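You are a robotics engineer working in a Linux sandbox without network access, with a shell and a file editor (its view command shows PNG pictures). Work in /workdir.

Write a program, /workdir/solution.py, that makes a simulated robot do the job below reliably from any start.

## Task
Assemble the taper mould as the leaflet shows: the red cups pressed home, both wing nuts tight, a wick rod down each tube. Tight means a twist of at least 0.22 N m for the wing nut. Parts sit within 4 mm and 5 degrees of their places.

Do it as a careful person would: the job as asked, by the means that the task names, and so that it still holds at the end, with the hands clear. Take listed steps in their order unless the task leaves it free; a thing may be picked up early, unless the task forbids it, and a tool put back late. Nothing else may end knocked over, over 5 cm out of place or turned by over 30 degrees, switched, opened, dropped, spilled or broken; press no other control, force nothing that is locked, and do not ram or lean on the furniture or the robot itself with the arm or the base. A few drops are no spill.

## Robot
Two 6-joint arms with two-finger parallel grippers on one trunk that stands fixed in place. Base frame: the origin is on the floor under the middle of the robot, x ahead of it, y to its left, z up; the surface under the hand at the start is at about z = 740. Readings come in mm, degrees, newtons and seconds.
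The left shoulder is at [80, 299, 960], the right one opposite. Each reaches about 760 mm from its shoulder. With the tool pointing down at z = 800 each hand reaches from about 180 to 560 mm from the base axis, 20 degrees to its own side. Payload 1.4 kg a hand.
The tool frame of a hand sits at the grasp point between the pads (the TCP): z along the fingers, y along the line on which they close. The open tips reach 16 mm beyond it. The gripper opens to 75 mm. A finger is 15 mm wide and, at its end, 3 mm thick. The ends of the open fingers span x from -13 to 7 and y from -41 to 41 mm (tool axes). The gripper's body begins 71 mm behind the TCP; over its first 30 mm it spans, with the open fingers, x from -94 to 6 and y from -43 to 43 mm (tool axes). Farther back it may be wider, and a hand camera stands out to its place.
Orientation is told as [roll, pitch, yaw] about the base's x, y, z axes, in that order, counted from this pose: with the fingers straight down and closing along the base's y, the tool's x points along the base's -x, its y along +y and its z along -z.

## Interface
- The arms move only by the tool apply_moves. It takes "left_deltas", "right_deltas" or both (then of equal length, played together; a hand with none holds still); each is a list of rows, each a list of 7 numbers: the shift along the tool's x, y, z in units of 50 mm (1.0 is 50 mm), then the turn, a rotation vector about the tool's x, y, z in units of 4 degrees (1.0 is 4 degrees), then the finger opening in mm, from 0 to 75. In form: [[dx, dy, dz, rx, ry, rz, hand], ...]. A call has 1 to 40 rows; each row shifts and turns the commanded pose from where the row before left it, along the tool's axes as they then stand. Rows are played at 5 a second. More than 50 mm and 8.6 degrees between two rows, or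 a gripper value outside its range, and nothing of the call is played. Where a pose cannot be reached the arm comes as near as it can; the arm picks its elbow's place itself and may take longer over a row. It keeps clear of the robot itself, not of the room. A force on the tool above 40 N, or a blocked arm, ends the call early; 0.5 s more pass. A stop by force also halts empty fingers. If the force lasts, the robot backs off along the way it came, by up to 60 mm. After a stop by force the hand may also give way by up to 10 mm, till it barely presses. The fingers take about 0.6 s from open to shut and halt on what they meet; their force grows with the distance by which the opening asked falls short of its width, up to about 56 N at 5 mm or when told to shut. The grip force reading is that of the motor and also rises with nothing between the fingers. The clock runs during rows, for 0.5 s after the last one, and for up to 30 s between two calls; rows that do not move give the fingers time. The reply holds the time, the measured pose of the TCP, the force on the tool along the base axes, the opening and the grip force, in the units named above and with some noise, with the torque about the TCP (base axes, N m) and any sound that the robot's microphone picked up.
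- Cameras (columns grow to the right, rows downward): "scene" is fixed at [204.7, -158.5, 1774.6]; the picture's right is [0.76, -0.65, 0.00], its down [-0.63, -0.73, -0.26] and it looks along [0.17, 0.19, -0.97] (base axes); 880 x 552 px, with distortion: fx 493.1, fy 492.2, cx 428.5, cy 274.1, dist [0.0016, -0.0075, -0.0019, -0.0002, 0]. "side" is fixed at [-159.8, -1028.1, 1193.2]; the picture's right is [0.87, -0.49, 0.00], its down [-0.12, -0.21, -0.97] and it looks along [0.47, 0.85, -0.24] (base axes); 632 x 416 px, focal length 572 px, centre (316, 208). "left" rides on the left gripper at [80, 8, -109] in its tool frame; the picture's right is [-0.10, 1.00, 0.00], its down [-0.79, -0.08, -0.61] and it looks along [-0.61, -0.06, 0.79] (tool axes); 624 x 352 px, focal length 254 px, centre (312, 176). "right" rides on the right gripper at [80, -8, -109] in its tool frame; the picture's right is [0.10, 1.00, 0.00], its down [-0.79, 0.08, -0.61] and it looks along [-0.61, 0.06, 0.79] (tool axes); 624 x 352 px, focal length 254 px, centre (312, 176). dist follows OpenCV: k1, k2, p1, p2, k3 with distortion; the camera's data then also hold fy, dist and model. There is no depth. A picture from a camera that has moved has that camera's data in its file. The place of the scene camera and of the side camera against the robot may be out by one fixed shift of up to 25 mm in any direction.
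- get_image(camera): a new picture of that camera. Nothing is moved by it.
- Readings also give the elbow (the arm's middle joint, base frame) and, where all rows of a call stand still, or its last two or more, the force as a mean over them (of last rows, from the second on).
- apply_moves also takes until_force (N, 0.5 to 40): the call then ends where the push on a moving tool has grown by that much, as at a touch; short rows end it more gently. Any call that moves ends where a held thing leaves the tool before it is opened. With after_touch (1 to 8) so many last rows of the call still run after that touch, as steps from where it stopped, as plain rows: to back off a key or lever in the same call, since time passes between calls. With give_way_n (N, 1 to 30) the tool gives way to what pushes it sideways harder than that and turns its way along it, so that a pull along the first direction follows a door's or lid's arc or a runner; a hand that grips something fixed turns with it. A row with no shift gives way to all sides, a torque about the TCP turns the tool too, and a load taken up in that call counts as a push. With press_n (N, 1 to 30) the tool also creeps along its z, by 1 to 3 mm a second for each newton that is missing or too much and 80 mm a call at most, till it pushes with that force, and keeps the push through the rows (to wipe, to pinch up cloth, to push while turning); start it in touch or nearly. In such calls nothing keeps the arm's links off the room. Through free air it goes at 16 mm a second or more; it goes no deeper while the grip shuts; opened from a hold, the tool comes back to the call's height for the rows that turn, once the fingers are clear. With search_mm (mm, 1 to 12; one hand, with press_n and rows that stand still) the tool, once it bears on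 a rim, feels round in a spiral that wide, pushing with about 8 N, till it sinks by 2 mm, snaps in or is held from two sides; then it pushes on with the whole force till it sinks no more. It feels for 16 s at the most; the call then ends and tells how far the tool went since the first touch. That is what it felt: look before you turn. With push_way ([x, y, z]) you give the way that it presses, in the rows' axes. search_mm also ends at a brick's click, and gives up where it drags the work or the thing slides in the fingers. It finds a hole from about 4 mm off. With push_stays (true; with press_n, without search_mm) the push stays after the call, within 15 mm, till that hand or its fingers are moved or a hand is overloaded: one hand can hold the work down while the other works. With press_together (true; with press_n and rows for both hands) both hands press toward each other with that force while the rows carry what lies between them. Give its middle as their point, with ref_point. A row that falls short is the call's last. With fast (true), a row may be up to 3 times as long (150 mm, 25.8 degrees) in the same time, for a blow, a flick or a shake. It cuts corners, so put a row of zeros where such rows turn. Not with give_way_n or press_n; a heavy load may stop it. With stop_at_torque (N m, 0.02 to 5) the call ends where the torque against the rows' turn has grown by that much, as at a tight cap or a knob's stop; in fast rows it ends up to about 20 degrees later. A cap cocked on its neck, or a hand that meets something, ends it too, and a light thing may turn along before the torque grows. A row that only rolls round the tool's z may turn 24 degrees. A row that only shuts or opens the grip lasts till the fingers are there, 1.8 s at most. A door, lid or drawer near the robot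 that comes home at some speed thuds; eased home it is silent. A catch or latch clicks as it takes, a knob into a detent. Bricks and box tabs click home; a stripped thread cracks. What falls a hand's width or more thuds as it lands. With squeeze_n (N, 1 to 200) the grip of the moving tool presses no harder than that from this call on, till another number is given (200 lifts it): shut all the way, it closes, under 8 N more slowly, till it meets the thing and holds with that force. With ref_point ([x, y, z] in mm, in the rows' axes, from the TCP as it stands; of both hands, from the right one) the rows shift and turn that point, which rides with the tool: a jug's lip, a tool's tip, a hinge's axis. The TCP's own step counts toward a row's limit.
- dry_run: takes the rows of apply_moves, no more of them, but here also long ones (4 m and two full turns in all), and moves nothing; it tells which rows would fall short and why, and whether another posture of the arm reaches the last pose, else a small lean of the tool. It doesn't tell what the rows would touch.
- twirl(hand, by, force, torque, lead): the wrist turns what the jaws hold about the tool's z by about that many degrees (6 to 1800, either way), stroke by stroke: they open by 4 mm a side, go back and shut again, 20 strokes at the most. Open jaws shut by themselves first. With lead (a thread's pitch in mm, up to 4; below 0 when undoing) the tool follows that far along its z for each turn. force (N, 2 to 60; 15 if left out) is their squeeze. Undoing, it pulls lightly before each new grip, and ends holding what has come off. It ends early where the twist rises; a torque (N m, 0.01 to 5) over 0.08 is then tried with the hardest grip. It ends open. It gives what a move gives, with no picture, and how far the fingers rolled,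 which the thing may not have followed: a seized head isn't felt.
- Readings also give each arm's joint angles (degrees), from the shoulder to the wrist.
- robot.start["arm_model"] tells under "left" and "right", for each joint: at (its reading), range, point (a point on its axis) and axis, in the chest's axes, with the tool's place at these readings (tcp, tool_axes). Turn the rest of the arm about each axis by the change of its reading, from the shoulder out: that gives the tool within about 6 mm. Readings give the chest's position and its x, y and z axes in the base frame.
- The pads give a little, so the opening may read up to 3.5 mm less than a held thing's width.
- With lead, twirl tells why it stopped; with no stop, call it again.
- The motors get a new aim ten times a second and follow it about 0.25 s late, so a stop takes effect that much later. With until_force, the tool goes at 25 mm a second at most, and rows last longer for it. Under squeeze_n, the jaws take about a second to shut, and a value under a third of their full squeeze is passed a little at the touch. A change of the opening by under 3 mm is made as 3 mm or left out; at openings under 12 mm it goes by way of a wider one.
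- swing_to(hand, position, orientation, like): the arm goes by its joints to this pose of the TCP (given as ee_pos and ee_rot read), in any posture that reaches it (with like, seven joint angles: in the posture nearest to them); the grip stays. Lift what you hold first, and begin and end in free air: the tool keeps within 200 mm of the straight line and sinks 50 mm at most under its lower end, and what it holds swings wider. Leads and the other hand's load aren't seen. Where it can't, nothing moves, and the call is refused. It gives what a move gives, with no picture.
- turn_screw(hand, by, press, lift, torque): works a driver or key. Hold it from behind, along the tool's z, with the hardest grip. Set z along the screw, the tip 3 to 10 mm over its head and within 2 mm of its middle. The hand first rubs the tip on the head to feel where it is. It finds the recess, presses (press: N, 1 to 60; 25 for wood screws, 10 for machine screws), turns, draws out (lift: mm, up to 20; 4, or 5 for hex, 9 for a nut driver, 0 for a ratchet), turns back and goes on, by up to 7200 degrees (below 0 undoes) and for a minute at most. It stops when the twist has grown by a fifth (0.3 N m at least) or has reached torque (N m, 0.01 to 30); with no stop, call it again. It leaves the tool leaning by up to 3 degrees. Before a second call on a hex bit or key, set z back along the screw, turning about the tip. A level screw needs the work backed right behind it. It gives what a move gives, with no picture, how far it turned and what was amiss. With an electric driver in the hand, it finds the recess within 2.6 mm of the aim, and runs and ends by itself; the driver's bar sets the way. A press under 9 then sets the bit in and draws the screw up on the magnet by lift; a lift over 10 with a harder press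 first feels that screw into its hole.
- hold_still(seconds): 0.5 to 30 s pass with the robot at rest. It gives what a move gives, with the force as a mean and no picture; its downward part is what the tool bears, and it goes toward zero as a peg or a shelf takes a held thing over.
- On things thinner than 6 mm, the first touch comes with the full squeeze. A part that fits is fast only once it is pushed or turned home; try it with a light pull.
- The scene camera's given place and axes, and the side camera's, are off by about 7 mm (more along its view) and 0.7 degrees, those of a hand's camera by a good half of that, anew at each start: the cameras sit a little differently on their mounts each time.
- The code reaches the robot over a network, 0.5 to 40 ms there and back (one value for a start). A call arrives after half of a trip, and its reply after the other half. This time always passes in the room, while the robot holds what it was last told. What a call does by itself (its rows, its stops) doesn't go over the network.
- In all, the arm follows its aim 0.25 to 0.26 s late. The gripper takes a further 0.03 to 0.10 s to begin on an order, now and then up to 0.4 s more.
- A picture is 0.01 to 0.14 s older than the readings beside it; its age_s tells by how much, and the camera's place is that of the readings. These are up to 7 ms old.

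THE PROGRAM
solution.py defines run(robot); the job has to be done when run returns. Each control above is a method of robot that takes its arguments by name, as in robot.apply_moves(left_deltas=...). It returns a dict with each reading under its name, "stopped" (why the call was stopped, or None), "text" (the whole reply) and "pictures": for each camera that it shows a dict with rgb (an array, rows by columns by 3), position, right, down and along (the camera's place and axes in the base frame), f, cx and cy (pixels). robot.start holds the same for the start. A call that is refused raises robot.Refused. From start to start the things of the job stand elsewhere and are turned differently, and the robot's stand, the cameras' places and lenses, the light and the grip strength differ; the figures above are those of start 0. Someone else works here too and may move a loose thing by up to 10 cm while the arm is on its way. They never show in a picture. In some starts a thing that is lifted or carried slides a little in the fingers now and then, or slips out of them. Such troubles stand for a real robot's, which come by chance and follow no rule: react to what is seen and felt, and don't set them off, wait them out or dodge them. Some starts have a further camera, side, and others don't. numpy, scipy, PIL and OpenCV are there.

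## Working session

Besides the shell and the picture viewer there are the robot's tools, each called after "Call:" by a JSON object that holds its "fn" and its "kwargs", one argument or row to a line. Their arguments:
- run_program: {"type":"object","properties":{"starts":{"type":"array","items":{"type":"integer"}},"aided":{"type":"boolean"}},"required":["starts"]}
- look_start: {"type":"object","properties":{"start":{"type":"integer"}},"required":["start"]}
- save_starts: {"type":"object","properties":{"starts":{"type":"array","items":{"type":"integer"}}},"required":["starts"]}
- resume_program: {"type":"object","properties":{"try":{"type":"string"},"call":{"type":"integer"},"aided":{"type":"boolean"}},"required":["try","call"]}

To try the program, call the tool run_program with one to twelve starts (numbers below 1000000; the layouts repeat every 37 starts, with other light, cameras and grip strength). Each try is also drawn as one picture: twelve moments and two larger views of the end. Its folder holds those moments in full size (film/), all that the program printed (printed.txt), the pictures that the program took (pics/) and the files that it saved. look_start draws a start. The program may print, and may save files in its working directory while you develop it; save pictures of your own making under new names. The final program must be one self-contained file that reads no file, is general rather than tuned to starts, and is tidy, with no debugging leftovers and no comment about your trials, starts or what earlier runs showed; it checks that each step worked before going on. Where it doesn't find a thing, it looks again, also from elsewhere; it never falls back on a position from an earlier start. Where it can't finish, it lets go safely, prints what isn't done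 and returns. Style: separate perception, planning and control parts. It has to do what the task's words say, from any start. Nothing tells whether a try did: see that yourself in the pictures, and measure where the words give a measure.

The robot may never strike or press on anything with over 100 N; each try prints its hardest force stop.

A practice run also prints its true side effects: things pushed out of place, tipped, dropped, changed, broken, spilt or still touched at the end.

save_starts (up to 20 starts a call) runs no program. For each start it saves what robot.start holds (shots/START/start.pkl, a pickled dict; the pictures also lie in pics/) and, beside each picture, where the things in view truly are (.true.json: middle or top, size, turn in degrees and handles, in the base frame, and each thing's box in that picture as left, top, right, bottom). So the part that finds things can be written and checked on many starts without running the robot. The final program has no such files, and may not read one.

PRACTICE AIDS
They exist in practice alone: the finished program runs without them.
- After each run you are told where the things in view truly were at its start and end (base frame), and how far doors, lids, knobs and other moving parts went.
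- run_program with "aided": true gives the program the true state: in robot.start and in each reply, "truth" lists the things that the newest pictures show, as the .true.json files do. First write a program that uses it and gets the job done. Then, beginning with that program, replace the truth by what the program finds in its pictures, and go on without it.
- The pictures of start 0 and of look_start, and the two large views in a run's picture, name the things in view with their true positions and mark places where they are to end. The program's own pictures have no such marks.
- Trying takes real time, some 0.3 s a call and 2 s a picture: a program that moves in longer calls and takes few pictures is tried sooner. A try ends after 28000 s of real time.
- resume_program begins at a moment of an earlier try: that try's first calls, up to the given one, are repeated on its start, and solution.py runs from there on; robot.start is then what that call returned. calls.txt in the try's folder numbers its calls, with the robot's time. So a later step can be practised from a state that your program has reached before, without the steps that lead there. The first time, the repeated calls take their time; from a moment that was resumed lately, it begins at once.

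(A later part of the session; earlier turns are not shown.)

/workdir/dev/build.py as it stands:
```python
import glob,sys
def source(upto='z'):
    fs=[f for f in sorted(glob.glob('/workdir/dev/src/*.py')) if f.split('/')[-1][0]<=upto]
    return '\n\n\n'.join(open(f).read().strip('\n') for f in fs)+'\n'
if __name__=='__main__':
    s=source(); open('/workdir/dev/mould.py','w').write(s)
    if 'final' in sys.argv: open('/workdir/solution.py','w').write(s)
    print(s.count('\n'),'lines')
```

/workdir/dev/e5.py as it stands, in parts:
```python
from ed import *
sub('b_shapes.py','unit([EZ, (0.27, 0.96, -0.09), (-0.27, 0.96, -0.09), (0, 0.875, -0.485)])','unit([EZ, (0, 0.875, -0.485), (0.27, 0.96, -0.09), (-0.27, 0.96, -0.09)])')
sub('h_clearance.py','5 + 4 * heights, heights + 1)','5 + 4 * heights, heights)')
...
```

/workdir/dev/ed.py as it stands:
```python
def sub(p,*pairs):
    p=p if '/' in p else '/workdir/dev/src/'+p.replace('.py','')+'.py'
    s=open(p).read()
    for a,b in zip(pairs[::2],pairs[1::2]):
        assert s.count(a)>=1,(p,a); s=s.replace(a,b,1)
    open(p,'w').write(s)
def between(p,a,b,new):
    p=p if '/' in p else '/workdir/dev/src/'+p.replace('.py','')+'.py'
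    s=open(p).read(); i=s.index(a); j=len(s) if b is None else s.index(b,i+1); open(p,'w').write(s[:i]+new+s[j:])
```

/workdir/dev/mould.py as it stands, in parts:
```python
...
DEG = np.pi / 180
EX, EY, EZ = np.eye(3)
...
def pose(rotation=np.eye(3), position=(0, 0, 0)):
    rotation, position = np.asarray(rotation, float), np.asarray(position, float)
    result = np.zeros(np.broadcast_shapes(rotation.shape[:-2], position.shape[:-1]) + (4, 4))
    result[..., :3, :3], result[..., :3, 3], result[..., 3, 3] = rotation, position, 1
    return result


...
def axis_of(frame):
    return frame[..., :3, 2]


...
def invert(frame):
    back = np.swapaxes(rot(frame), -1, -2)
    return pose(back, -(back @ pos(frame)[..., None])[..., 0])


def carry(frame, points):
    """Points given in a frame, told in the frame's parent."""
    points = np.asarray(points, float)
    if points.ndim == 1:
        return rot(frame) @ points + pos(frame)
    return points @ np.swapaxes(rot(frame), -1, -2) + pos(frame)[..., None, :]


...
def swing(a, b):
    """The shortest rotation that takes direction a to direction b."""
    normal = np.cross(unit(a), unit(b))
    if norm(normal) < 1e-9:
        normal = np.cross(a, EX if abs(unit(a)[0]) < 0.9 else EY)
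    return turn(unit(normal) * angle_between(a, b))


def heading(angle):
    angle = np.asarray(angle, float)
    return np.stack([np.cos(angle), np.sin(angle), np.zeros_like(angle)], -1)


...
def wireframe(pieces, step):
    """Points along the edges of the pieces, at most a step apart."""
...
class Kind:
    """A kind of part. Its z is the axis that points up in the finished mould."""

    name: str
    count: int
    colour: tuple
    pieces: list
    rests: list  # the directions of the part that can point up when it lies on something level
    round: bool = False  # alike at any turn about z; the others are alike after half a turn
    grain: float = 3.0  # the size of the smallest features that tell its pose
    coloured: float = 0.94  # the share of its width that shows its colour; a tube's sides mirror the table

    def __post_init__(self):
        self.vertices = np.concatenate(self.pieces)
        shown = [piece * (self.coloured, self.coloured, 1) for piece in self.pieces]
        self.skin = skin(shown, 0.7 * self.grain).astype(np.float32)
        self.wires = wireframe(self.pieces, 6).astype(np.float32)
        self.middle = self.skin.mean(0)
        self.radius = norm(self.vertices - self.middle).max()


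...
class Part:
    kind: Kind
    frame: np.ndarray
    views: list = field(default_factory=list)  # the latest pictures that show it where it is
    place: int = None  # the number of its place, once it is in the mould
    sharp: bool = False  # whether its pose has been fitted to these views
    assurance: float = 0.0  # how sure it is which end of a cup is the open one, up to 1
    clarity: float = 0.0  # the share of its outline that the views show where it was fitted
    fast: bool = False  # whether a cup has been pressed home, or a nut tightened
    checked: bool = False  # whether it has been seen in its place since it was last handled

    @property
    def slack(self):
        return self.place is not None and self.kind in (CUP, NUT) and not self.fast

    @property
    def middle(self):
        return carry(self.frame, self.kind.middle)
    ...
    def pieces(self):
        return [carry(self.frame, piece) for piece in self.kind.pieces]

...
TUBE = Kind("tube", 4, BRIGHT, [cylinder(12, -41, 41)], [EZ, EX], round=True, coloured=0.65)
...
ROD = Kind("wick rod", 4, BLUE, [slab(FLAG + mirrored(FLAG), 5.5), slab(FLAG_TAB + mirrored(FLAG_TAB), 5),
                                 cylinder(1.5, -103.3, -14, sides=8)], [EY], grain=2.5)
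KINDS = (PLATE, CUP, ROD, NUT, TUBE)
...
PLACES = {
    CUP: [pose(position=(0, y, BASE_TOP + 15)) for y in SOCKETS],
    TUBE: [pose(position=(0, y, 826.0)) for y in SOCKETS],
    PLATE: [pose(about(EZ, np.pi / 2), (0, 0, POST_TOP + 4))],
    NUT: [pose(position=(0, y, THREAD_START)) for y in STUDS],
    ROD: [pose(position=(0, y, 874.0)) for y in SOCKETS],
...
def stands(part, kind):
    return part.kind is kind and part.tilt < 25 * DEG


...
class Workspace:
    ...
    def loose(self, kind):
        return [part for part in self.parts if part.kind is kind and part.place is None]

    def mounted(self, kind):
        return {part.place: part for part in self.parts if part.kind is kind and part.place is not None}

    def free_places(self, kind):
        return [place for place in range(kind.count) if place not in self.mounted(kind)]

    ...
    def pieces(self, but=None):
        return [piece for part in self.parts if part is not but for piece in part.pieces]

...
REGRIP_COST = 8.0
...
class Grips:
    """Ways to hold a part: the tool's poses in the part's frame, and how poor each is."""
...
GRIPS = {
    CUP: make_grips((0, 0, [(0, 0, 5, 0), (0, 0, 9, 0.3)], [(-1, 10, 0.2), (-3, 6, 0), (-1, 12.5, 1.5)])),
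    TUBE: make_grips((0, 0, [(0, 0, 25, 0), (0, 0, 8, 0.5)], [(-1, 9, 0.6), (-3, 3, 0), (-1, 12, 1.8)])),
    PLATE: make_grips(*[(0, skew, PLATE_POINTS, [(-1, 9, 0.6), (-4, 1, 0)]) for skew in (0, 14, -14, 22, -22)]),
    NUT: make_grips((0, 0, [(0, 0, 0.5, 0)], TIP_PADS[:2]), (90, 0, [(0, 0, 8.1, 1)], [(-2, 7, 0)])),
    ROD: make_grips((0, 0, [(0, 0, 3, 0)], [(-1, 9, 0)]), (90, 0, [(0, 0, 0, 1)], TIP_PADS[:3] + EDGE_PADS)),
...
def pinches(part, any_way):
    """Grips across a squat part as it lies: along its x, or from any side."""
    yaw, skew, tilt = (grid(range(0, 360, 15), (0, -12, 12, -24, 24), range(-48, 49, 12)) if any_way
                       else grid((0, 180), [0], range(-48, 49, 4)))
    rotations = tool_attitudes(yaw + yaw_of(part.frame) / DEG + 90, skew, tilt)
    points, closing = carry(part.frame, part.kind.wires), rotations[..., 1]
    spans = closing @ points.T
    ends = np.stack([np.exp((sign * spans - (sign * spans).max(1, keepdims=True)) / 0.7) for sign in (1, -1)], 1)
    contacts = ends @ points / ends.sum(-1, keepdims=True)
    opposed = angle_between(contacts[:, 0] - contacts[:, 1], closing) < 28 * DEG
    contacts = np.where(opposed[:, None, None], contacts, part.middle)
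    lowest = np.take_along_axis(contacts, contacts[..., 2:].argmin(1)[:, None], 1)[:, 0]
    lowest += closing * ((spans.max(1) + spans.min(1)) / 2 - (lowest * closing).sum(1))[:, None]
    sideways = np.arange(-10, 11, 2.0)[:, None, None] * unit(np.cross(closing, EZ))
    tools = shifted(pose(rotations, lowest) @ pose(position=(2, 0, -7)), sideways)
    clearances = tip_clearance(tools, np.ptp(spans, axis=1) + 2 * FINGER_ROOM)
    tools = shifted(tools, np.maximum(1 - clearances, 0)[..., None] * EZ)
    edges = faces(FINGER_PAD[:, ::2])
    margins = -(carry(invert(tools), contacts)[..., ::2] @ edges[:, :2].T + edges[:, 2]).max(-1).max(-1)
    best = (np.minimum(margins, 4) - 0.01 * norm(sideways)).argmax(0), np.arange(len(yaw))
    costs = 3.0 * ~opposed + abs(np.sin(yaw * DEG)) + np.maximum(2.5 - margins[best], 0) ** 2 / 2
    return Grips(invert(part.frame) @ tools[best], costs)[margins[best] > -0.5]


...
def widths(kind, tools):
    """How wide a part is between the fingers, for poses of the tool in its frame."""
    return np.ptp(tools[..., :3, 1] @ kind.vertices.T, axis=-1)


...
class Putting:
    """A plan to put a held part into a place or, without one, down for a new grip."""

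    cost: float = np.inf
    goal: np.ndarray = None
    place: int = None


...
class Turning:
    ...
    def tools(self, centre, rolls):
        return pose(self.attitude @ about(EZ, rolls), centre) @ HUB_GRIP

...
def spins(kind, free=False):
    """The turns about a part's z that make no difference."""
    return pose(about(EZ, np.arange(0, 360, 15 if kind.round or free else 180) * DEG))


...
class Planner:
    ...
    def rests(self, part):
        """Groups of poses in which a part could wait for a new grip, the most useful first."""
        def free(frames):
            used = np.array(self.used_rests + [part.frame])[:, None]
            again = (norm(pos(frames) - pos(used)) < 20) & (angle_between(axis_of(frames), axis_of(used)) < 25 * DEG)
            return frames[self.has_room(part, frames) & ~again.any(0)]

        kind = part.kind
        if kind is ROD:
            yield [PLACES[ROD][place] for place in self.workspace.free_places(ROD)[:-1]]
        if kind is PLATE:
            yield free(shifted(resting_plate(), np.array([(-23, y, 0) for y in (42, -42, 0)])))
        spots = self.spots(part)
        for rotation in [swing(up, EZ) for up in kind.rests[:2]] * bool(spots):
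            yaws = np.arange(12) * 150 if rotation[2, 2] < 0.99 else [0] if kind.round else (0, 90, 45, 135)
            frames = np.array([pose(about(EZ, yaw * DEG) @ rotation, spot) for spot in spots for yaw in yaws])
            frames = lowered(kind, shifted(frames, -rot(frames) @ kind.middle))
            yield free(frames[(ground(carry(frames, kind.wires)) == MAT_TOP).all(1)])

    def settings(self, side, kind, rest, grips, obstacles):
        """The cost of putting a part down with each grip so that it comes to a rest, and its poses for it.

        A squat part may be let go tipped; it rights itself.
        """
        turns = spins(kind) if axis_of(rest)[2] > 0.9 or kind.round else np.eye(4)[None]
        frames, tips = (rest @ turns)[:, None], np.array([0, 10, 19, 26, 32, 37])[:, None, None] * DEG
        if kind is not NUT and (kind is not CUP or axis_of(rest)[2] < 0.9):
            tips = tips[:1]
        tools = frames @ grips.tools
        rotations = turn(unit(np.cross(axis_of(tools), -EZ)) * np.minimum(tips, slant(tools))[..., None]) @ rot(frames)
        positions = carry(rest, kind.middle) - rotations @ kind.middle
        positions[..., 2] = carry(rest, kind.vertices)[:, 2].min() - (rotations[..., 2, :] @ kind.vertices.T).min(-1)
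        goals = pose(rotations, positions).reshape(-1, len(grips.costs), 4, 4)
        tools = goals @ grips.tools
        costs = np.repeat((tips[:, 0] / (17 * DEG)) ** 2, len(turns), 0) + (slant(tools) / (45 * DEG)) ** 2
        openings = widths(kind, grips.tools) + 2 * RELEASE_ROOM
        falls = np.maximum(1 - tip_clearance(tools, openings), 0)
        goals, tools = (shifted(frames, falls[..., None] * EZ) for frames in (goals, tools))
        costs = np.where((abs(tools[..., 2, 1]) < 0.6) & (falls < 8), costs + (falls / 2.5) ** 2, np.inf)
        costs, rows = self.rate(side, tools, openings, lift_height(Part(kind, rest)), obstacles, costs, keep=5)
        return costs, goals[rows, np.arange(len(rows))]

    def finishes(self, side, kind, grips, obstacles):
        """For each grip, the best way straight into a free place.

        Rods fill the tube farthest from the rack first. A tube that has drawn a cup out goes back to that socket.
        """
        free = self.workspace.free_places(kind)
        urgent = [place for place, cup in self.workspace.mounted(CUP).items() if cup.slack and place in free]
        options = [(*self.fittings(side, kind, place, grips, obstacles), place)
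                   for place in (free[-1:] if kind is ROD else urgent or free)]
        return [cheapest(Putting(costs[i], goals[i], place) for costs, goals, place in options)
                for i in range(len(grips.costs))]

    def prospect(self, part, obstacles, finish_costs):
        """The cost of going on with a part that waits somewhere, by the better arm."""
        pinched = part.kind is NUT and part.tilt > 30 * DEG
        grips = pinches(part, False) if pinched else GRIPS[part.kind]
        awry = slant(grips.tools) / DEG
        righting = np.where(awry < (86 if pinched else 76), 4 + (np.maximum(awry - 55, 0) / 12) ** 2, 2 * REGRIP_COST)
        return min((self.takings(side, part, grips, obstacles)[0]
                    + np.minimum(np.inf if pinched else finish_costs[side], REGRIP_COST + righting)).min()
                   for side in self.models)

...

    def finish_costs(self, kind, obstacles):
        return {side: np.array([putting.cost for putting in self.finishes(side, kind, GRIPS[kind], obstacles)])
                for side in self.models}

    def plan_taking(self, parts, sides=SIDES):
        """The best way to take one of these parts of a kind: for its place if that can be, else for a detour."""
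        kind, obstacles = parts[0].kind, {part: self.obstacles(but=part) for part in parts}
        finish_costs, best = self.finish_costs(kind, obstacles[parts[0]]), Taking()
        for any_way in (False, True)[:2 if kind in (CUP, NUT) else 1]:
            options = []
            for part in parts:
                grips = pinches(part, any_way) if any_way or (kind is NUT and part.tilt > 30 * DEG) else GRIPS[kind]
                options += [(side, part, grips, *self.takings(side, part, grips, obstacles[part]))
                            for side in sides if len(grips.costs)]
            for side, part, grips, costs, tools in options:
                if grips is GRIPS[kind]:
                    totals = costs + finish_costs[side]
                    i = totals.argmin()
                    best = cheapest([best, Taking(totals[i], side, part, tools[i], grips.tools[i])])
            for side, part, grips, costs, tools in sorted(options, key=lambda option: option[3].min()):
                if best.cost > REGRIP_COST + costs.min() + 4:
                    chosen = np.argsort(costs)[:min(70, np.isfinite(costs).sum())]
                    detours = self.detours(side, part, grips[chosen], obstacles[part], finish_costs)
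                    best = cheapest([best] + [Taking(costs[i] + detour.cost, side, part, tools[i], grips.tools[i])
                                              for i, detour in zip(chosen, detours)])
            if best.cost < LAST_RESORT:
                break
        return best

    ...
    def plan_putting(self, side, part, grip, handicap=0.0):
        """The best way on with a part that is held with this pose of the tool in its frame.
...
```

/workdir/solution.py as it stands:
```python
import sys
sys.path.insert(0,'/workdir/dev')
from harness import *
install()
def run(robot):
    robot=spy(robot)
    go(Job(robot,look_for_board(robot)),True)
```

```bash
cd /workdir/dev; cat src/f_parts.py
```

```text
# ======================================================================================================
# Perception: the parts
# ======================================================================================================

WORK_AREA, SEARCH_AREA = np.array([(-250, -480), (250, 480)]), np.array([(-290, -600), (350, 600)])
LEAFLET = corners((-2, -210, 0), (4, 210, 297))
TUBE_RIM, CUP_BORE = 11.1, 13.3


def mat_colour(view):
    """The mat's log colour in this view; None if too little of it shows."""
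    points, signs = colour_marks()
    points = points[(signs > 0) & view.shows(points)]
    return np.median(np.log(view.sample(view.rgb, view.project(points)) + 12.0), 0) if len(points) > 25 else None


def likeness(view, colour):
    """For each pixel, from -50 to 100, how well it, set against the mat, has the colour of a kind of part."""
    if not view.likenesses:
        tints = cv2.GaussianBlur(np.log(view.rgb + np.float32(12)), (0, 0), 0.7) - np.float32(view.mat_colour)
        red, yellow, light = tints[..., 0] - tints[..., 1], tints[..., 1] - tints[..., 2], tints[..., 2]
        metal = np.min([(light - 0.25) / 2, 0.34 - red, 0.05 - yellow, 0.3 + yellow], 0)
        brass = np.minimum(yellow - 0.33, 0.75 - red)
        margins = {RED: red - 0.66, BRASS: brass, BLUE: -0.3 - yellow, BRIGHT: metal,
                   MIRROR: np.min([0.42 - red, 0.11 - yellow, 0.3 + yellow], 0)}
        view.likenesses = {key: np.clip(margin * 1500, -50, 100).astype(np.int8) for key, margin in margins.items()}
    return view.likenesses[colour]


def find_leaflet(view):
    """The leaflet that leans behind the board, as a list of pieces."""
    x, y, yaw = grid(np.arange(175, 280, 5.0), np.arange(-200, 201, 8.0), np.arange(-16, 17, 4) * DEG)
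    frames = pose(about(EZ, yaw) @ about(EY, 25 * DEG), np.c_[x, y, np.full(len(x), TABLE_TOP)])
    along, up = grid(np.r_[-230, -218, np.linspace(-202, 202, 13), 218, 230], [-20, -8, 8, 20, 50, 80])
    points = carry(frames, np.c_[np.minimum(up, 0), along, np.maximum(up, 0)])
    signs = np.where((abs(along) < 210) & (up > 0), 1, -1)
    scores = (view.sample(likeness(view, BRIGHT), view.project(points)) > 0) * view.shows(points) @ signs
    return [carry(frames[scores.argmax()], LEAFLET)] if scores.max() > 0.3 * (signs > 0).sum() else []


def ground(points):
    """The height of what a part would lie on at these points."""
    height = np.full(points.shape[:-1], TABLE_TOP, np.float32)
    x, y = points[..., 0], points[..., 1]
    for low, high in bounds([BOARD, BASE, BLOCK, RACK] + RESTS):
        if x.max() > low[0] and x.min() < high[0] and y.max() > low[1] and y.min() < high[1]:
            inset = np.minimum(np.minimum(x - low[0], high[0] - x), np.minimum(y - low[1], high[1] - y))
            height = np.maximum(height, np.minimum(high[2], low[2] + 40 * (inset - 1.5)))
    return height


def lowered(kind, frames):
    """The poses, raised or lowered till the part touches the ground."""
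    points = carry(frames, kind.wires)
    return shifted(frames, (ground(points) - points[..., 2]).max(-1)[..., None] * EZ)


def level_around(kind, middle):
    ring = middle + (kind.radius + 4) * heading(np.arange(12) * np.pi / 6)
    return np.ptp(ground(np.r_[ring, (ring + middle) / 2])) < 1


class Patch:
    """The part of a picture round a place, in coarse cells, for trying many poses of a part at once."""

    def __init__(self, view, kind, middle, screens):
        self.view, self.kind = view, kind
        self.side = 2 * int((1.2 * kind.radius + 10) / kind.grain)
        self.cell = kind.grain * view.scale(middle)
        self.origin = view.project(middle) - self.cell * self.side / 2
        pixels = self.origin + self.cell * (np.stack(grid(*[np.arange(self.side)] * 2), 1) + 0.5)
        points = pos(view.camera) + view.ray(pixels) * view.depth(middle)
        near = screens[(screens[:, 0] < points.max(0) + 250).all(1) & (screens[:, 1] > points.min(0) - 250).all(1)]
        self.open = (view.shows_pixels(pixels) & ~view.behind(points, near)).astype(np.float32)
        values = view.sample(likeness(view, MIRROR if kind is TUBE else kind.colour), pixels) / np.float32(100)
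        if kind is ROD:
            values = np.maximum(values, view.sample(likeness(view, BRASS), pixels) / np.float32(300))
        if kind is TUBE:
            light = np.log(view.sample(view.rgb, pixels)[:, 2] + np.float32(12)).reshape(self.side, -1)
            ridge = cv2.morphologyEx(light, cv2.MORPH_TOPHAT, cv2.getStructuringElement(cv2.MORPH_ELLIPSE, (13, 13)))
            values = np.clip(np.minimum(values, 8 * (ridge.ravel() - 0.2)), -0.5, 1)
        self.values = values * self.open
        self.weight = np.clip(self.cell / 2, 0.2, 2)

    def covered(self, frames, points):
        to_camera = (invert(self.view.camera) @ frames).astype(np.float32)
        seen = carry(to_camera, points)
        shift = self.view.centre - self.origin + self.view.lens_shift_at(self.origin)
        cells = (seen[..., :2] / np.maximum(seen[..., 2:], 1) * np.float32(self.view.focal / self.cell)
                 + np.float32(shift / self.cell))
        cells = np.clip(cells, 0, self.side - 1).astype(np.int32)
        covered = np.zeros((len(frames), self.side ** 2), np.float32)
        covered[np.arange(len(frames))[:, None], cells[..., 0] * self.side + cells[..., 1]] = 1
        return covered

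    def scores(self, frames):
        batches = np.array_split(frames, len(frames) // 100 + 1)
        return np.concatenate([self.covered(batch, self.kind.skin) @ self.values for batch in batches])

    def evidence(self, frame):
        """The share of the part that is in sight, and the share of that which has the part's colour."""
        points = self.kind.skin
        covered = self.covered(frame[None], points[points[:, 2] > -15] if self.kind is ROD else points)[0]
        inner, outer = (cv2.dilate(covered.reshape(self.side, -1), np.ones((n, n))).ravel() for n in (5, 9))
        filled, spilt = (cells @ (self.values > 0.34) / max(cells @ self.open, 1) for cells in (covered, outer - inner))
        return covered @ self.open / covered.sum(), filled - spilt * (2 if self.kind is TUBE else 0.5)


def rim_evidence(view, centres, screens=None, axes=np.eye(3)):
    """For tube rims at these centres: the share in sight, and how well a thin bright ring shows there."""
    spokes = heading(np.arange(16) * np.pi / 8) @ axes.T
    light = view.cue(BRIGHT)
    rings = [centres[:, None] + radius * spokes for radius in (TUBE_RIM, TUBE_RIM - 4, TUBE_RIM + 4)]
    rim, inner, outer = (cv2.remap(light, view.project(ring).astype(np.float32), None, cv2.INTER_LINEAR)
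                         for ring in rings)
    seen = view.shows(rings[0]) & view.shows(rings[2]) & (unit(pos(view.camera) - rings[0]) @ axes[:, 2] > 0.5)
    if screens is not None:
        seen &= ~view.behind(rings[0].reshape(-1, 3), screens).reshape(seen.shape)
    ridge = np.clip((rim - np.maximum(inner, outer)) / 0.2, -0.5, 1)
    ridge[view.sample(likeness(view, RED), view.project(rings[0])) > 0] = 0
    return seen.mean(1), 1.2 * (ridge * seen).sum(1) / np.maximum(seen.sum(1), 1)


def standing_tubes(view):
    """Poses at which a view shows the rim of a tube that stands on the mat, the clearest first."""
    top = MAT_TOP + 82
    light = view.cue(BRIGHT)
    ridges = (cv2.morphologyEx(light, cv2.MORPH_TOPHAT, np.ones((3 + 2 * int(2 * view.scale(top * EZ)),) * 2)) > 0.15)
    x, y = grid(np.arange(-170, 190, 1.5), np.arange(-400, 400, 1.5))
    floor, shape = np.c_[x, y, np.full(len(x), top)], (len(np.unique(x)), -1)
    marked = (view.sample(ridges, view.project(floor)) & view.shows(floor)).reshape(shape).astype(np.float32)
    ring = (abs(norm(np.stack(np.mgrid[-9:10, -9:10], -1)) * 1.5 - TUBE_RIM) < 1.0).astype(np.float32)
    votes = cv2.filter2D(marked, -1, ring / ring.sum()).ravel()
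    centres = floor[np.argsort(-votes)[:min(4000, (votes > 0.25).sum())]]
    frames = []
    if len(centres):
        share, quality = rim_evidence(view, centres)
        quality = quality * (share > 0.75)
        while quality.max() > 0.5 and len(frames) < 8:
            best = centres[quality.argmax()]
            frames.append(pose(position=best - 41 * EZ))
            quality[norm(centres - best) < 20] = 0
    return frames


def racked_rod(x, yaw=np.pi / 2):
    return pose(about(EZ, yaw), (x, RACK[:, 1].mean(), MAT_TOP - ROD.vertices[:, 2].min()))


def resting_plate():
    return pose(about(EZ, np.pi / 2), np.concatenate(RESTS).mean(0) * (1, 0, 0) + (RESTS[0][:, 2].max() + 4) * EZ)


def standing_rods(view):
    """The poses that suit a view best for rods in the holes of the rack."""
    frames = []
    for x in RACK_HOLES:
        turned = racked_rod(x, np.arange(0, 180, 10) * DEG)
        if view.shows(pos(turned[0])):
            frames.append(turned[Patch(view, ROD, pos(turned[0]), FIXED_SCREENS).scores(turned).argmax()])
    return frames


def stands(part, kind):
    return part.kind is kind and part.tilt < 25 * DEG


def evidence(view, part, screens):
    """How much of a part a view should show, and how well it does show it there (both from 0 to 1)."""
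    if view.depth(part.middle) < 50 or norm(view.project(part.middle) - view.centre) > norm(view.size):
        return 0.0, 0.0
    findings = [] if stands(part, TUBE) else [Patch(view, part.kind, part.middle, screens).evidence(part.frame)]
    if part.kind is TUBE:
        end = part.frame @ pose(about(EX, np.pi * (axis_of(part.frame) @ (pos(view.camera) - part.middle) < 0)))
        x, y = grid(*[np.arange(-2, 2.1, 1.0)] * 2)
        share, quality = rim_evidence(view, carry(end, np.c_[x, y, np.full(len(x), 41)]), screens, rot(end))
        findings.append((share.mean(), quality.max()))
    return max(findings, key=lambda finding: finding[1] * (finding[0] > 0.5))


def blobs(view, kind, known, area):
    """The middle pixels of the patches of a kind's colour that no known piece explains, the largest first."""
    mask = view.paint(((likeness(view, kind.colour) > 0) & (view.free > 0)).astype(np.uint8), known, 0, 2)
    if view.scale(MAT_TOP * EZ + pos(view.camera) * (1, 1, 0)) > 0.8:
        mask = cv2.morphologyEx(mask, cv2.MORPH_OPEN, np.ones((3, 3)))
    _, _, stats, pixels = cv2.connectedComponentsWithStats(mask)
    places = view.at_height(pixels, MAT_TOP + 10)
    sizes = stats[:, cv2.CC_STAT_AREA] / view.scale(places) ** 2 / (len(kind.skin) * (0.7 * kind.grain) ** 2 / 4)
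    inside = ((places[:, :2] > area[0]) & (places[:, :2] < area[1])).all(1)
    order = [i for i in np.argsort(-np.minimum(sizes, 1)) if i and inside[i] and 0.12 < sizes[i] < 6]
    return pixels[order[:8]]


def attitudes(kind, rests, any_way):
    """Orientations to try for a part: as it rests on level ground, or leaning in any way."""
    yaws = about(EZ, np.arange(0, 360, 15 if kind is not PLATE else 5) * DEG)
    resting = np.concatenate([yaws @ swing(up, EZ) for up in rests])
    if not any_way:
        return resting
    yaw, tilt, spin = grid(np.arange(0, 360, 24) * DEG, np.arange(25, 160, 22) * DEG,
                           np.arange(0, 1 if kind.round else 180, 22.5) * DEG)
    return np.r_[resting, about(EZ, yaw) @ about(EX, tilt) @ about(EZ, spin)]


def nearest_rest(kind, frames):
    """For each pose, the direction that would point up if the part settled, in the board's frame."""
    ups = rot(frames)[..., 2, :]
    rests = np.r_[kind.rests, np.array(kind.rests) * (-1, -1, 1 if kind is NUT else -1)] + 0 * ups[..., None, :]
    if kind.round:
        rests[..., 1, :] = unit(ups * (1, 1, 0) + 1e-6 * EX)
    nearest = np.take_along_axis(rests, (rests * ups[..., None, :]).sum(-1).argmax(-1)[..., None, None], -2)
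    return (rot(frames) @ np.swapaxes(nearest, -1, -2))[..., 0]


def unrest(kind, frames):
    return angle_between(nearest_rest(kind, frames), EZ)


def levelled(kind, frame):
    middle, rotation = carry(frame, kind.middle), swing(nearest_rest(kind, frame), EZ) @ rot(frame)
    return pose(rotation, middle - rotation @ kind.middle)


def hollowness(view, frames):
    """For the end of a cup that faces the camera: how much darker it is inside its rim, and how well it shows.

    The latter is negative where that end is the one that should be closed.
    """
    facing = (unit(pos(view.camera) - pos(frames)) * axis_of(frames)).sum(-1)
    end = 15 * np.sign(facing)[:, None, None] * axis_of(frames)[:, None]
    spokes = heading(np.arange(16) * np.pi / 8)
    rim, bore = (carry(frames, ring) + end for ring in (14.3 * spokes, np.r_[10.5 * spokes, 6 * spokes[::2]]))
    seen = (view.shows(rim) & (view.sample(likeness(view, RED), view.project(rim)) > 0)).mean(1)
    rim, bore = (np.log(view.sample(view.rgb, view.project(ring))[..., 0] + 12.0) for ring in (rim, bore))
    step = np.percentile(rim, 30, axis=1) - np.percentile(bore, 15, axis=1)
    return np.clip(step / 0.5, 0, 1), np.sign(facing) * np.clip((abs(facing) - 0.25) / 0.3, 0, 1) * seen ** 2


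def search_pose(kind, views, ray_origin, ray, screens, random, rests=None):
    """The pose, on the ground and near a ray, at which a part suits the colours in the views best.

    With rests, only poses in which one of these directions of the part points up are tried.
    """
    def onto_ray(frames):
        for _ in range(2):
            middles = carry(frames, kind.middle)
            on_ray = ray_origin + ray * ((middles[:, 2] - ray_origin[2]) / ray[2])[:, None]
            frames = lowered(kind, shifted(frames, on_ray - middles))
        return frames

    def rate(frames):
        scores = sum(patch.weight * patch.scores(frames) for patch in patches)
        for patch in patches * (kind is CUP):
            step, shown = hollowness(patch.view, frames)
            scores += 20 * patch.weight * step * np.maximum(shown, 0) * (axis_of(frames)[:, 2] > 0.5)
        middles = carry(frames, kind.middle)
        unlikely = 0.08 * np.minimum(unrest(kind, frames) / (12 * DEG), 1) + 0.01 * (middles[:, 2] - ground(middles))
        return scores - abs(scores) * unlikely

    rough = ray_origin + ray * (MAT_TOP + 5 - ray_origin[2]) / ray[2]
    any_way = rests is None and (kind is NUT or (kind is CUP and not level_around(kind, rough)))
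    rests = kind.rests[kind is TUBE:] if rests is None else rests
    frames = onto_ray(lowered(kind, pose(attitudes(kind, rests, any_way), rough)))
    middle = np.median(carry(frames, kind.middle), 0)
    patches = [Patch(view, kind, middle, screens) for view in views]
    scores = rate(frames)
    for size in (1.0, 0.8, 0.6, 0.4, 0.25):
        kept = np.argsort(-scores)[:int(4 + 20 * size ** 2)]
        parents = frames[np.resize(kept, 120)]
        steps = random.normal(size=(120, 6)) * size * np.r_[4, 4, 0, np.full(3, min(10, 220 / kind.radius) * DEG)]
        steps[:, 3:5] *= any_way * (random.random((120, 1)) < 0.6)
        children = nudged(parents, steps)
        children = shifted(children, steps[:, :3] + carry(parents, kind.middle) - carry(children, kind.middle))
        children = lowered(kind, children)
        frames, scores = np.r_[frames[kept], children], np.r_[scores[kept], rate(children)]
    return frames[scores.argmax()]


def turn_top_up(part):
    """Makes the open end of a cup, or the upper end of a tube, its top."""
    votes = axis_of(part.frame)[2] + 0.1
    if part.kind is CUP:
        findings = [(*hollowness(view, part.frame[None]), view.scale(part.middle)) for view in part.views]
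        seen = sum((2 * step[0] - 1) * shown[0] * scale ** 2 for step, shown, scale in findings)
        votes = 1e-3 * votes + (seen if abs(seen) > part.assurance else part.assurance)
        part.assurance = min(abs(votes), 1.0)
    part.frame = part.frame @ pose(about(EX, np.pi * (part.kind.round and votes < 0)))


def part_edges(view, kind, frame):
    """The edges that a part with this pose shows in a view."""
    pieces = [carry(frame, piece) for piece in kind.pieces]
    end = np.sign(axis_of(frame) @ (pos(view.camera) - pos(frame)))
    upper = frame if end > 0 else frame @ pose(about(EX, np.pi))
    facing = abs(unit(pos(view.camera) - carry(upper, kind.vertices[:, 2].max() * EZ)) @ axis_of(frame)) > 0.3
    edges = [silhouette_edges(view, pieces[:2] if kind is ROD else pieces, MIRROR if kind is TUBE else kind.colour)]
    if kind is CUP and end > 0 and facing:
        edges.append(moved_edges(frame, circle_edges(15 * EZ, CUP_BORE, HOLE_IN_WOOD)))
    if kind is TUBE and facing:
        rims = np.r_[circle_edges(41 * EZ, 12, BRIGHT, 32), circle_edges(41 * EZ, 10.2, -np.array(BRIGHT), 32)]
        edges = edges * int(abs(axis_of(frame)[2]) < 0.5) + [moved_edges(upper, rims)]
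    if kind is PLATE:
        holes = [circle_edges((x, 0, 4), 13.3, DARK) for x in SOCKETS]
        edges.append(moved_edges(upper, np.concatenate(holes)))
    return np.concatenate(edges)


def fit_part(part, starts, doubt, screens, reaches=(5, 3, 2), squash=1.0):
    """The best fit of a part to the edges in its views, of those that begin at these poses."""
    def outline(view, frame):
        edges = part_edges(view, part.kind, frame)
        edges[:, 0, 1] *= squash
        return edges[~view.behind(edges[:, 0], screens)]

    fits = [fit_pose(part.views, outline, start, doubt, reaches) for start in starts]
    return max(fits, key=lambda fit: 3 * fit.found - fit.sought)


def fit_lying_tube(part, frames, screens):
    """Shifts a lying tube from these poses, along itself and across, to where its edges suit best.

    Its colour tells little, as it mirrors what lies round it.
    """
    def best(frames, across, along):
        sides = unit(np.cross(axis_of(frames), EZ))
        starts = shifted(frames, along[:, None, None] * axis_of(frames) + across[:, None, None] * sides)
        starts = lowered(TUBE, starts.reshape(-1, 4, 4))
        return fit_part(part, starts, spread((5, 5, 0.3), (0.2, 0.2, 10)), screens, (9, 4, 2)).frame[None]

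    frames = best(np.array(frames), *grid([-7, 0, 7], [-18, 0, 18]))
    frames = best(frames, *grid([0], np.arange(-30, 31, 6)))
    return best(frames, *grid([-4, 0, 4], [-4, 0, 4]))[0]


def aligned(kind, frame, like):
    """Of the poses that look the same for a kind of part, the nearest to another."""
    if kind.round and axis_of(frame) @ axis_of(like) < 0:
        frame = frame @ pose(about(EX, np.pi))
    if kind.round:
        return pose(swing(axis_of(like), axis_of(frame)) @ rot(like), pos(frame))
    return frame @ pose(about(EZ, np.pi * (frame[:3, 0] @ like[:3, 0] < 0)))


def outline_share(view, part, screens):
    """The share of a part's outline that a view shows about where it should be."""
    fit = fit_part(Part(part.kind, part.frame, [view]), [part.frame], spread((2, 2, 0.5), (1, 1, 4)), screens)
    return fit.found / max(fit.sought, 20)


def fit_held(view, seat, kind, frame, opening):
    """The pose of a held part in the tool's frame. It is thought to be the given one, but may have slid or swung."""
    close = copy.copy(view)
    close.camera, close.free = seat, np.ones_like(view.free)
    part, screens = Part(kind, frame, [close]), bounds(finger_pieces(opening) + HAND_BODY)
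    doubt, pads = spread((1.2, 0.6, 1.2), (1.0, 2.0, 1.0)), pose(position=(-1, 0, 8))
    squash = min((opening + 1) / np.ptp(CUP.vertices[:, 1]), 1) if kind is CUP else 1
    fit = fit_part(part, [frame], doubt, screens, (6, 3, 2), squash)
    x, z, swung = grid([-4, 0, 4], [-5, 0, 5], np.arange(-3, 4) * min(250 / kind.radius, 13) * DEG)
    slid = frame @ pose(position=np.outer(np.arange(-9, 10) * kind.radius / 12, EZ))
    for starts in [slid] * kind.round + [pads @ pose(about(EY, swung), np.c_[x, 0 * x, z]) @ invert(pads) @ frame]:
        if fit.share < 0.45:
            other = fit_part(part, starts, doubt, screens, (6, 3, 2), squash)
            fit = other if other.share > 0.55 and other.found > fit.found + 15 else fit
    return fit
```

```bash
cd /workdir/dev; cat t17.py; cat t42.py; cat ed.py; grep -rh "!!" ../runs/025*/log.txt | cut -c10- | sed 's/[0-9]\+/N/g' | sort | uniq -c | sort -rn | head -20
```

```text
"""planner on true layouts"""
from t14 import *
def true_parts(s,rng):
    P=[]
    for t in truth(s):
        k=kind_of(t); c=t['c']
        if k is None: continue
        if k is ROD: f=racked_rod(c[0])
        elif k is PLATE: f=resting_plate()
        elif k is NUT:
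            R=about(EZ,t['yaw']*DEG)@about(EX,t['tilt']*DEG)
            if t['tilt'] in(95,153,154): R=R@about(EZ,22*DEG)
            f=lowered(k,pose(R,c-R@[0,0,5]))
        elif t['tilt']<5: f=pose(position=c)
        else:
            out=np.array([np.sign(c[0]),0,0.]) if abs(c[1])<385 and abs(c[0])>160 else EY
            if k is TUBE: f=pose(swing(EZ,out),c)
            else: f=pose(turn(np.cross(EZ,out)*t['tilt']*DEG),c)
        P.append(Part(k,f))
    return P
def world(s):
    rng=np.random.default_rng(0); v=SV[s][1]; W=Workspace(v.B,rng); W.prepare(prep(v),'scene'); W.parts=true_parts(s,rng)
    M={a:ArmModel(sh,pose(position=(80,0,-109))) for a,sh in zip(SIDES,v.arms)}
    return W,Planner(W,M)
SV=pickle.load(open('/workdir/tmp/sv.pkl','rb'))
if __name__=='__main__':
  kinds=[k for k in(CUP,TUBE,PLATE,NUT,ROD)]; only=os.environ.get("K")
  for s in map(int,sys.argv[1:]):
    W,P=world(s); t0=time.time(); o=f'{s} {base_of(s)[:2].astype(int)}'
    for k in kinds:
        o+=" "+k.name.split()[-1][0].upper()+":"; n=0
        if only and o[-2] not in only:
            for p,i in zip(W.loose(k),W.free_places(k)): p.frame=PLACES[k][i]; p.place=i; p.fast=True
        while W.free_places(k) and n<14:
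            n+=1; free=W.free_places(k); tk=P.plan_taking(W.loose(k)+[r for i,r in W.mounted(ROD).items() if k is ROD and i<free[-1]])
            if not np.isfinite(tk.cost):
                o+=' FAIL'+str([(p.middle[:2].astype(int).tolist(),round(p.tilt/DEG)) for p in W.loose(k)])
                for p,i in zip(W.loose(k),W.free_places(k)): p.frame=PLACES[k][i]; p.place=i; p.fast=True
                break
            tk.part.place=None; W.parts.remove(tk.part); pt=P.plan_putting(tk.side,tk.part,tk.grip); W.parts.append(tk.part)
            if not np.isfinite(pt.cost): o+=' NOPUT'; break
            o+=f" {tk.side[0]}{slant(tk.tool)/DEG:.0f}>{slant(pt.goal@tk.grip)/DEG:.0f}"
            if k is PLATE: o+=f' sk{np.arcsin(abs(tk.tool[2,1]))/DEG:.0f} off{abs(pos(tk.tool@pose(position=(-4,0,1)))[1]):.0f}'
            if pt.place is None:
                o+='s'; f=pt.goal; P.used_rests.append(f)
                if k is PLATE: o+=str(pos(f)[:2].astype(int))+str(round(yaw_of(f)/DEG))
                if k in(NUT,CUP) and axis_of(f)[2]>.7: f=pose(swing(axis_of(f),EZ)@rot(f),pos(f))
                tk.part.frame=pt.goal if k is ROD and axis_of(f)[2]>.7 else lowered(k,levelled(k,f))
                if tk.part.tilt>.1: o+='L'
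            else: tk.part.frame,tk.part.place,tk.part.fast=pt.goal,pt.place,True; P.used_rests=[]; o+=f'#{pt.place}' if k is ROD else ''
    print(o,f'{time.time()-t0:.0f}s',flush=True)
"""planner on randomly fallen / displaced parts: t42.py kind n"""
from t17 import *
kind=NAME[sys.argv[1]]; rng=np.random.default_rng(int(sys.argv[3]) if len(sys.argv)>3 else 0); bad=0; N=int(sys.argv[2]); res=[]
def scene(s,kind):
    W,P=world(s)
    for k in ORDER[:ORDER.index(kind)]:
        for p,i in zip(W.loose(k),W.free_places(k)): p.frame=PLACES[k][i]; p.place=i; p.fast=True
    L=W.loose(kind); t=L[rng.integers(len(L))]; order=range(4) if kind is not ROD else [3,2,1,0]
    if kind is not ROD: order=rng.permutation(kind.count)
    n=rng.integers(kind.count)
    for p,i in zip([p for p in L if p is not t][:n],order): p.frame=PLACES[kind][i]; p.place=i; p.fast=True
    return W,P,t
def play(W,P,t):
    o='';n=0
    while t.place is None and n<5:
        n+=1; tk=P.plan_taking([t])
        if not np.isfinite(tk.cost): return o+' FAIL',False
        W.parts.remove(t); pt=P.plan_putting(tk.side,t,tk.grip); W.parts.append(t)
        if not np.isfinite(pt.cost): return o+' NOPUT',False
        o+=f" {tk.side[0]}{slant(tk.tool)/DEG:.0f}>{slant(pt.goal@tk.grip)/DEG:.0f}({tk.cost:.0f})"
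        if pt.place is None:
            f=pt.goal; P.used_rests.append(f)
            if kind in(NUT,CUP) and axis_of(f)[2]>.7: f=pose(swing(axis_of(f),EZ)@rot(f),pos(f))
            t.frame=lowered(kind,levelled(kind,f)); o+='s'
        else: t.place=pt.place
    return o,t.place is not None
for i in range(N):
    s=rng.integers(37); W,P,t=scene(s,kind)
    while True:
        c=t.middle*(1,1,0)+heading(rng.uniform(0,7))*rng.uniform(0,100)
        if kind is ROD: c=np.array([rng.uniform(-140,160),rng.uniform(-400,150),0])
        up=kind.rests[rng.integers(len(kind.rests))] if kind is NUT else kind.rests[-1]
        R=about(EZ,rng.uniform(0,7))@swing(up,EZ); f=lowered(kind,pose(R,c-R@kind.middle)); pts=carry(f,kind.wires)
        if np.ptp(ground(pts))<1 and ground(pts).max()<=MAT_TOP and c[0]>-195 and Obstacles(W.pieces(t)+FIXTURES+(W.leaflet or []),[]).gaps(np.pad(pts,((0,0),(0,1))))>2: break
    t.frame=f; t0=time.time(); o,ok=play(W,P,t); bad+=not ok
    print(s,base_of(s)[:2].astype(int),c[:2].astype(int),'dir',round(np.arctan2(*axis_of(f)[[1,0]])/DEG),'tilt',round(Part(kind,f).tilt/DEG),o,f'{time.time()-t0:.0f}s',flush=True)
print(kind.name,'bad',bad,'of',N)
def sub(p,*pairs):
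    p=p if '/' in p else '/workdir/dev/src/'+p.replace('.py','')+'.py'
    s=open(p).read()
    for a,b in zip(pairs[::2],pairs[1::2]):
        assert s.count(a)>=1,(p,a); s=s.replace(a,b,1)
    open(p,'w').write(s)
def between(p,a,b,new):
    p=p if '/' in p else '/workdir/dev/src/'+p.replace('.py','')+'.py'
    s=open(p).read(); i=s.index(a); j=len(s) if b is None else s.index(b,i+1); open(p,'w').write(s[:i]+new+s[j:])
     51     !!  heard: snap
      8     !! stopped in row N (left hand): the torque grew by the amount asked; the commanded pose is now the measured one
      7     !! stopped in row N (right hand): the torque grew by the amount asked; the commanded pose is now the measured one
      6     !! stopped in row N (right hand): the held thing left the tool; the commanded pose is now the measured one
      5     !! stopped in row N (left hand): the force on the tool passed its limit at N N (the readings are from after the stop); the commanded pose is now the measured one
      4     !! stopped in row N (left hand): the held thing left the tool; the commanded pose is now the measured one
      3     !!  heard: thud
      3     !!  heard: pop
      2     !! stopped in row N (right hand): the held thing left the tool; the commanded pose is now the measured one heard: thud
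      2     !! stopped in row N (right hand): the arm was blocked (hand on something outside); the commanded pose is now the measured one
      1     !! stopped in row N (left hand): the arm was blocked; the commanded pose is now the measured one
      1     !! stopped (left hand): the arm was blocked (hand on something outside); the commanded pose is now the measured one
```

```bash
cd /workdir/dev; python3 - <<'EOF'
from ed import *
# ---- shapes
sub('b_shapes',
'''    coloured: float = 0.94  # the share of its width that shows its colour; a tube's sides mirror the table
''','''    coloured: float = 0.94  # the share of its width that shows its colour; a tube's sides mirror the table
    stout: int = None  # how many of its pieces, from the first on, it can be held by
''',
'''        self.wires = wireframe(self.pieces, 6).astype(np.float32)
''','''        self.wires = wireframe(self.pieces, 6).astype(np.float32)
        self.body = wireframe(self.pieces[:self.stout], 6)
''',
'''[EY], grain=2.5)''','''[EY], grain=2.5, stout=2)''',
'''    fast: bool = False  # whether a cup has been pressed home, or a nut tightened
''','''    fast: bool = False  # whether a cup has been pressed home, a nut tightened, or a rod put in for good
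''',
'''self.kind in (CUP, NUT) and not self.fast''','''self.kind in (CUP, NUT, ROD) and not self.fast''')
sub('f_parts','''pieces[:2] if kind is ROD else pieces,''','''pieces[:kind.stout],''')
# ---- plans
sub('i_plans',
'''    points, closing = carry(part.frame, part.kind.wires), rotations[..., 1]
''','''    points, closing = carry(part.frame, part.kind.body), rotations[..., 1]
''',
'''contacts, part.middle)''','''contacts, points.mean(0) if part.kind is ROD else part.middle)''',
'''    return Grips(invert(part.frame) @ tools[best], costs)[margins[best] > -0.5]
''','''    off_wire = (abs(np.sin(yaw * DEG)) < 0.8) | (part.kind is not ROD)
    return Grips(invert(part.frame) @ tools[best], costs)[(margins[best] > -0.5) & off_wire]
''',
'''"""Grips across a squat part as it lies: along its x, or from any side."""''','''"""Grips across a squat part or a rod's flag as it lies: along its x, or from any side."""''',
'''tools[..., :3, 1] @ kind.vertices.T''','''tools[..., :3, 1] @ kind.body.T''',
'''    place: int = None


@dataclass
class Turning''','''    place: int = None
    for_good: bool = False


@dataclass
class Turning''',
'''"""A plan to put a held part into a place or, without one, down for a new grip."""''','''"""A plan to put a held part into a place, or down somewhere; for good, or for a new grip."""''',
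'''            yield [PLACES[ROD][place] for place in self.workspace.free_places(ROD)[:-1]]
''','''            yield [PLACES[ROD][place] for place in self.workspace.free_places(ROD)]
''',
'''        A squat part may be let go tipped; it rights itself.
        """
        turns = spins(kind) if axis_of(rest)[2] > 0.9 or kind.round else np.eye(4)[None]
''','''        A squat part may be let go tipped; it rights itself. A rod may wait in a tube turned in any way.
        """
        turns = spins(kind, free=stands(Part(kind, rest), ROD))
''',
'''        free = self.workspace.free_places(kind)
        urgent =''','''        parked = [place for place, part in self.workspace.mounted(kind).items() if kind is ROD and part.slack]
        free = sorted(self.workspace.free_places(kind) + parked * (self.workspace.held is None))
        urgent =''',
'''Putting(costs[i], goals[i], place) for costs''','''Putting(costs[i], goals[i], place, True) for costs''',
'''        righting = np.where(awry < (86 if pinched else 76), 4 + (np.maximum(awry - 55, 0) / 12) ** 2, 2 * REGRIP_COST)
''','''        righting = np.where(awry < (86 if pinched else 76), 4 + (np.maximum(awry - 55, 0) / 12) ** 2, 2 * REGRIP_COST)
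        righting += LAST_RESORT * (part.kind is ROD)
''',
'''[:2 if kind in (CUP, NUT) else 1]:''','''[:1 if kind in (TUBE, PLATE) or stands(parts[0], ROD) else 2]:''')
EOF
sed -n 1,200p t14.py | head -40
```

```text
import sys,time; sys.path.insert(0,'/workdir/dev')
from data import *
np.set_printoptions(precision=1,suppress=True,linewidth=200)
NAME={'cup':CUP,'tube':TUBE,'nut':NUT,'rod':ROD,'plate':PLATE}
def kind_of(t): return next((k for n,k in NAME.items() if n in t['name']),None)
def centre(p):
    V=p.kind.vertices; return carry(p.frame,(V.min(0)+V.max(0))/2)
def compare(W,T,views=None,tol=12):
    left=list(W.parts); out=[]; errs=[]
    for t in T:
        k=kind_of(t)
        if not k: continue
        c=[p for p in left if p.kind is k and norm(centre(p)-t['c'])<tol]
        if c:
            p=c[0]; left.remove(p); errs.append((k.name,centre(p)-t['c'],p.tilt/DEG,t['tilt'],p))
        elif views is None or any(v.shows(t['c']+(41*EZ if k is TUBE and t['tilt']<5 else 45*EZ if k is ROD else 0)) for v in views): out.append(f"miss {k.name}{t['c'].astype(int)}/{t['tilt']}")
    out+=[f"false {p.kind.name}{centre(p).astype(int)}/{p.tilt/DEG:.0f} q{evidence(p.views[0],p,W.screens(p))[1]:.2f}" for p in left]
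    return out,errs
def prep(v):
    v.mat_colour,v.likenesses=None,{}
    for sh,q in zip(getattr(v,'arms',[]),getattr(v,'q',[])):
        pts,_,tool=chain(q); v.hide(link_pieces(sh,pts)+[carry(sh@tool,p) for p in hand_pieces(75)+camera_pieces(pose(position=(80,0,-109)))],4)
    return v
if __name__=='__main__':
    SV=pickle.load(open('/workdir/tmp/sv.pkl','rb')); E=[]
    for s,v in SV:
        t0=time.time(); W=Workspace(SV[s][1].B,np.random.default_rng(0)); W.prepare(prep(v),'scene'); W.take_in(v)
        out,errs=compare(W,truth(s),[v]); E+=errs
        print(s,f'{time.time()-t0:.1f}s',W.leaflet[0][[0,2]].mean(0)[:2] if W.leaflet else None,*out)
    for k in KINDS:
        e=np.array([x[1] for x in E if x[0]==k.name]); print(k.name,len(e),e.mean(0),e.std(0),abs(e).max(0),'tilt bad',sum(abs(x[2]-x[3])>25 for x in E if x[0]==k.name))
```

```bash
cd /workdir/dev; python3 - <<'EOF'
from ed import *
between('i_plans','    def finish_costs(self','    def plan_taking','''    def finish_costs(self, kind, obstacles):
        """For each side and grip, the cost of getting a held part into its place; a rod may wait in a tube first."""
        costs, waits = {}, [PLACES[ROD][place] for place in self.workspace.free_places(ROD) if kind is ROD]
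        for side in self.models:
            direct = [putting.cost for putting in self.finishes(side, kind, GRIPS[kind], obstacles)]
            later = [REGRIP_COST + 2 + self.settings(side, kind, wait, GRIPS[kind], obstacles)[0] for wait in waits]
            costs[side] = np.min([direct] + later, 0)
        return costs

''')
s=open('t17.py').read()
s=s.replace("while W.free_places(k) and n<14:","while (W.free_places(k) or any(p.slack for p in W.parts)) and n<14:")
s=s.replace("tk=P.plan_taking(W.loose(k)+[r for i,r in W.mounted(ROD).items() if k is ROD and i<free[-1]])","tk=P.plan_taking([p for p in W.parts if p.slack] or W.loose(k))")
s=s.replace("pt=P.plan_putting(tk.side,tk.part,tk.grip); W.parts.append(tk.part)","W.held=tk.part; pt=P.plan_putting(tk.side,tk.part,tk.grip); W.held=None; W.parts.append(tk.part)")
s=s.replace("pt.goal,pt.place,True; P.used_rests=[]; o+=f'#{pt.place}' if k is ROD else ''","pt.goal,pt.place,pt.for_good; P.used_rests=[]; o+=f'#{pt.place}'+'w'*(not pt.for_good) if k is ROD else ''")
s=s.replace("            if k is TUBE: f=pose(swing(EZ,out),c)","            if s==5 and k is TUBE and c[0]>160: out=heading(25*DEG)\n            if k is TUBE: f=pose(swing(EZ,out),c)")
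open('t17.py','w').write(s)
s=open('t42.py').read()
s=s.replace("while t.place is None and n<5:","while not t.fast and n<6:")
s=s.replace("W.parts.remove(t); pt=P.plan_putting(tk.side,t,tk.grip); W.parts.append(t)","W.parts.remove(t); t.place=None; W.held=t; pt=P.plan_putting(tk.side,t,tk.grip); W.held=None; W.parts.append(t)")
s=s.replace("else: t.place=pt.place","else: t.place=pt.place; t.fast=pt.for_good; t.frame=pt.goal; o+=f'#{pt.place}'")
s=s.replace("return o,t.place is not None","return o,t.fast")
open('t42.py','w').write(s)
EOF
python3 build.py; export OMP_NUM_THREADS=1; (timeout 550 python3 t42.py rod 12 1 > /tmp/r1.txt 2>&1 &) ; K=R timeout 500 python3 t17.py 0 1 2 3 4 5 6 7 8 9 10 11 12 13; sleep 5; cat /tmp/r1.txt
```

```text
2663 lines
0 [460  30] C: T: P: N: R: r45>45#3 r30>30#2 r23>23#1 r15>15#0 2s
1 [510  30] C: T: P: N: R: l53>53#3 r53>53#2 r38>38#1 r38>38#0 2s
2 [460 -20] C: T: P: N: R: r30>30#3 r23>23#2 r15>15#1 r30>30#0 2s
3 [510 -20] C: T: P: N: R: r53>53#3 r38>38#2 r30>30#1 r38>38#0 2s
4 [510 -20] C: T: P: N: R: r45>45#3 r38>38#2 r30>30#1 r38>38#0 2s
5 [ 460 -120] C: T: P: N: R: r23>23#3 r15>15#2 r15>15#1 r30>30#0 2s
6 [ 510 -120] C: T: P: N: R: r30>30#3 r23>23#2 r23>23#1 r38>38#0 1s
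7 [510  80] C: T: P: N: R: l53>53#3 r53>53#2 r45>45#1 r38>38#0 1s
8 [460 -20] C: T: P: N: R: r38>38#3 r30>30#2 r23>23#1 r30>30#0 2s
9 [510 -70] C: T: P: N: R: r38>38#3 r30>30#2 r23>23#1 r38>38#0 1s
10 [460  30] C: T: P: N: R: l53>53#3 r38>38#2 r30>30#1 r30>30#0 2s
11 [410 -20] C: T: P: N: R: r23>23#3 r15>15#2 r15>15#1 r8>8#0 2s
12 [ 510 -120] C: T: P: N: R: r30>30#3 r23>23#2 r30>30#1 r45>45#0 1s
13 [510 -20] C: T: P: N: R: r53>53#3 r45>45#2 r38>38#1 r45>45#0 2s
17 [510 -70] [-121  -47] dir -108 tilt 90  r38>53(43)#0 2s
35 [460 -20] [-115   70] dir -105 tilt 90  r45>45(17)#0 r15>15(1)#1 1s
31 [410 -70] [  49 -190] dir -159 tilt 90  r48>42(15)#1 r15>15(1)#2 2s
17 [510 -70] [92 35] dir -145 tilt 90  FAIL 0s
26 [510  30] [  95 -237] dir -142 tilt 90  r12>12(46)s r52>38(17)#1 r45>45(3)#2 4s
33 [510  30] [ -19 -237] dir -110 tilt 90  r36>54(50)#0 r38>38(2)#1 1s
29 [510 -20] [-70  62] dir 66 tilt 90  l24>24(31)s l45>45(18)#0 r23>23(2)#0 4s
27 [ 460 -120] [-54  11] dir 88 tilt 90  FAIL 0s
26 [510  30] [  49 -200] dir -145 tilt 90  r48>44(49)#2 r45>45(3)#2 1s
33 [510  30] [ 97 -67] dir -105 tilt 90  r36>54(96)#1 r53>53(4)#3 1s
6 [ 510 -120] [ -61 -254] dir 26 tilt 90  r0>0(51)s r52>38(9)#3 3s
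22 [460  30] [102  32] dir -83 tilt 90  l36>36(30)s r45>45(17)#2 l30>30(2)#3 6s
wick rod bad 2 of 12
```

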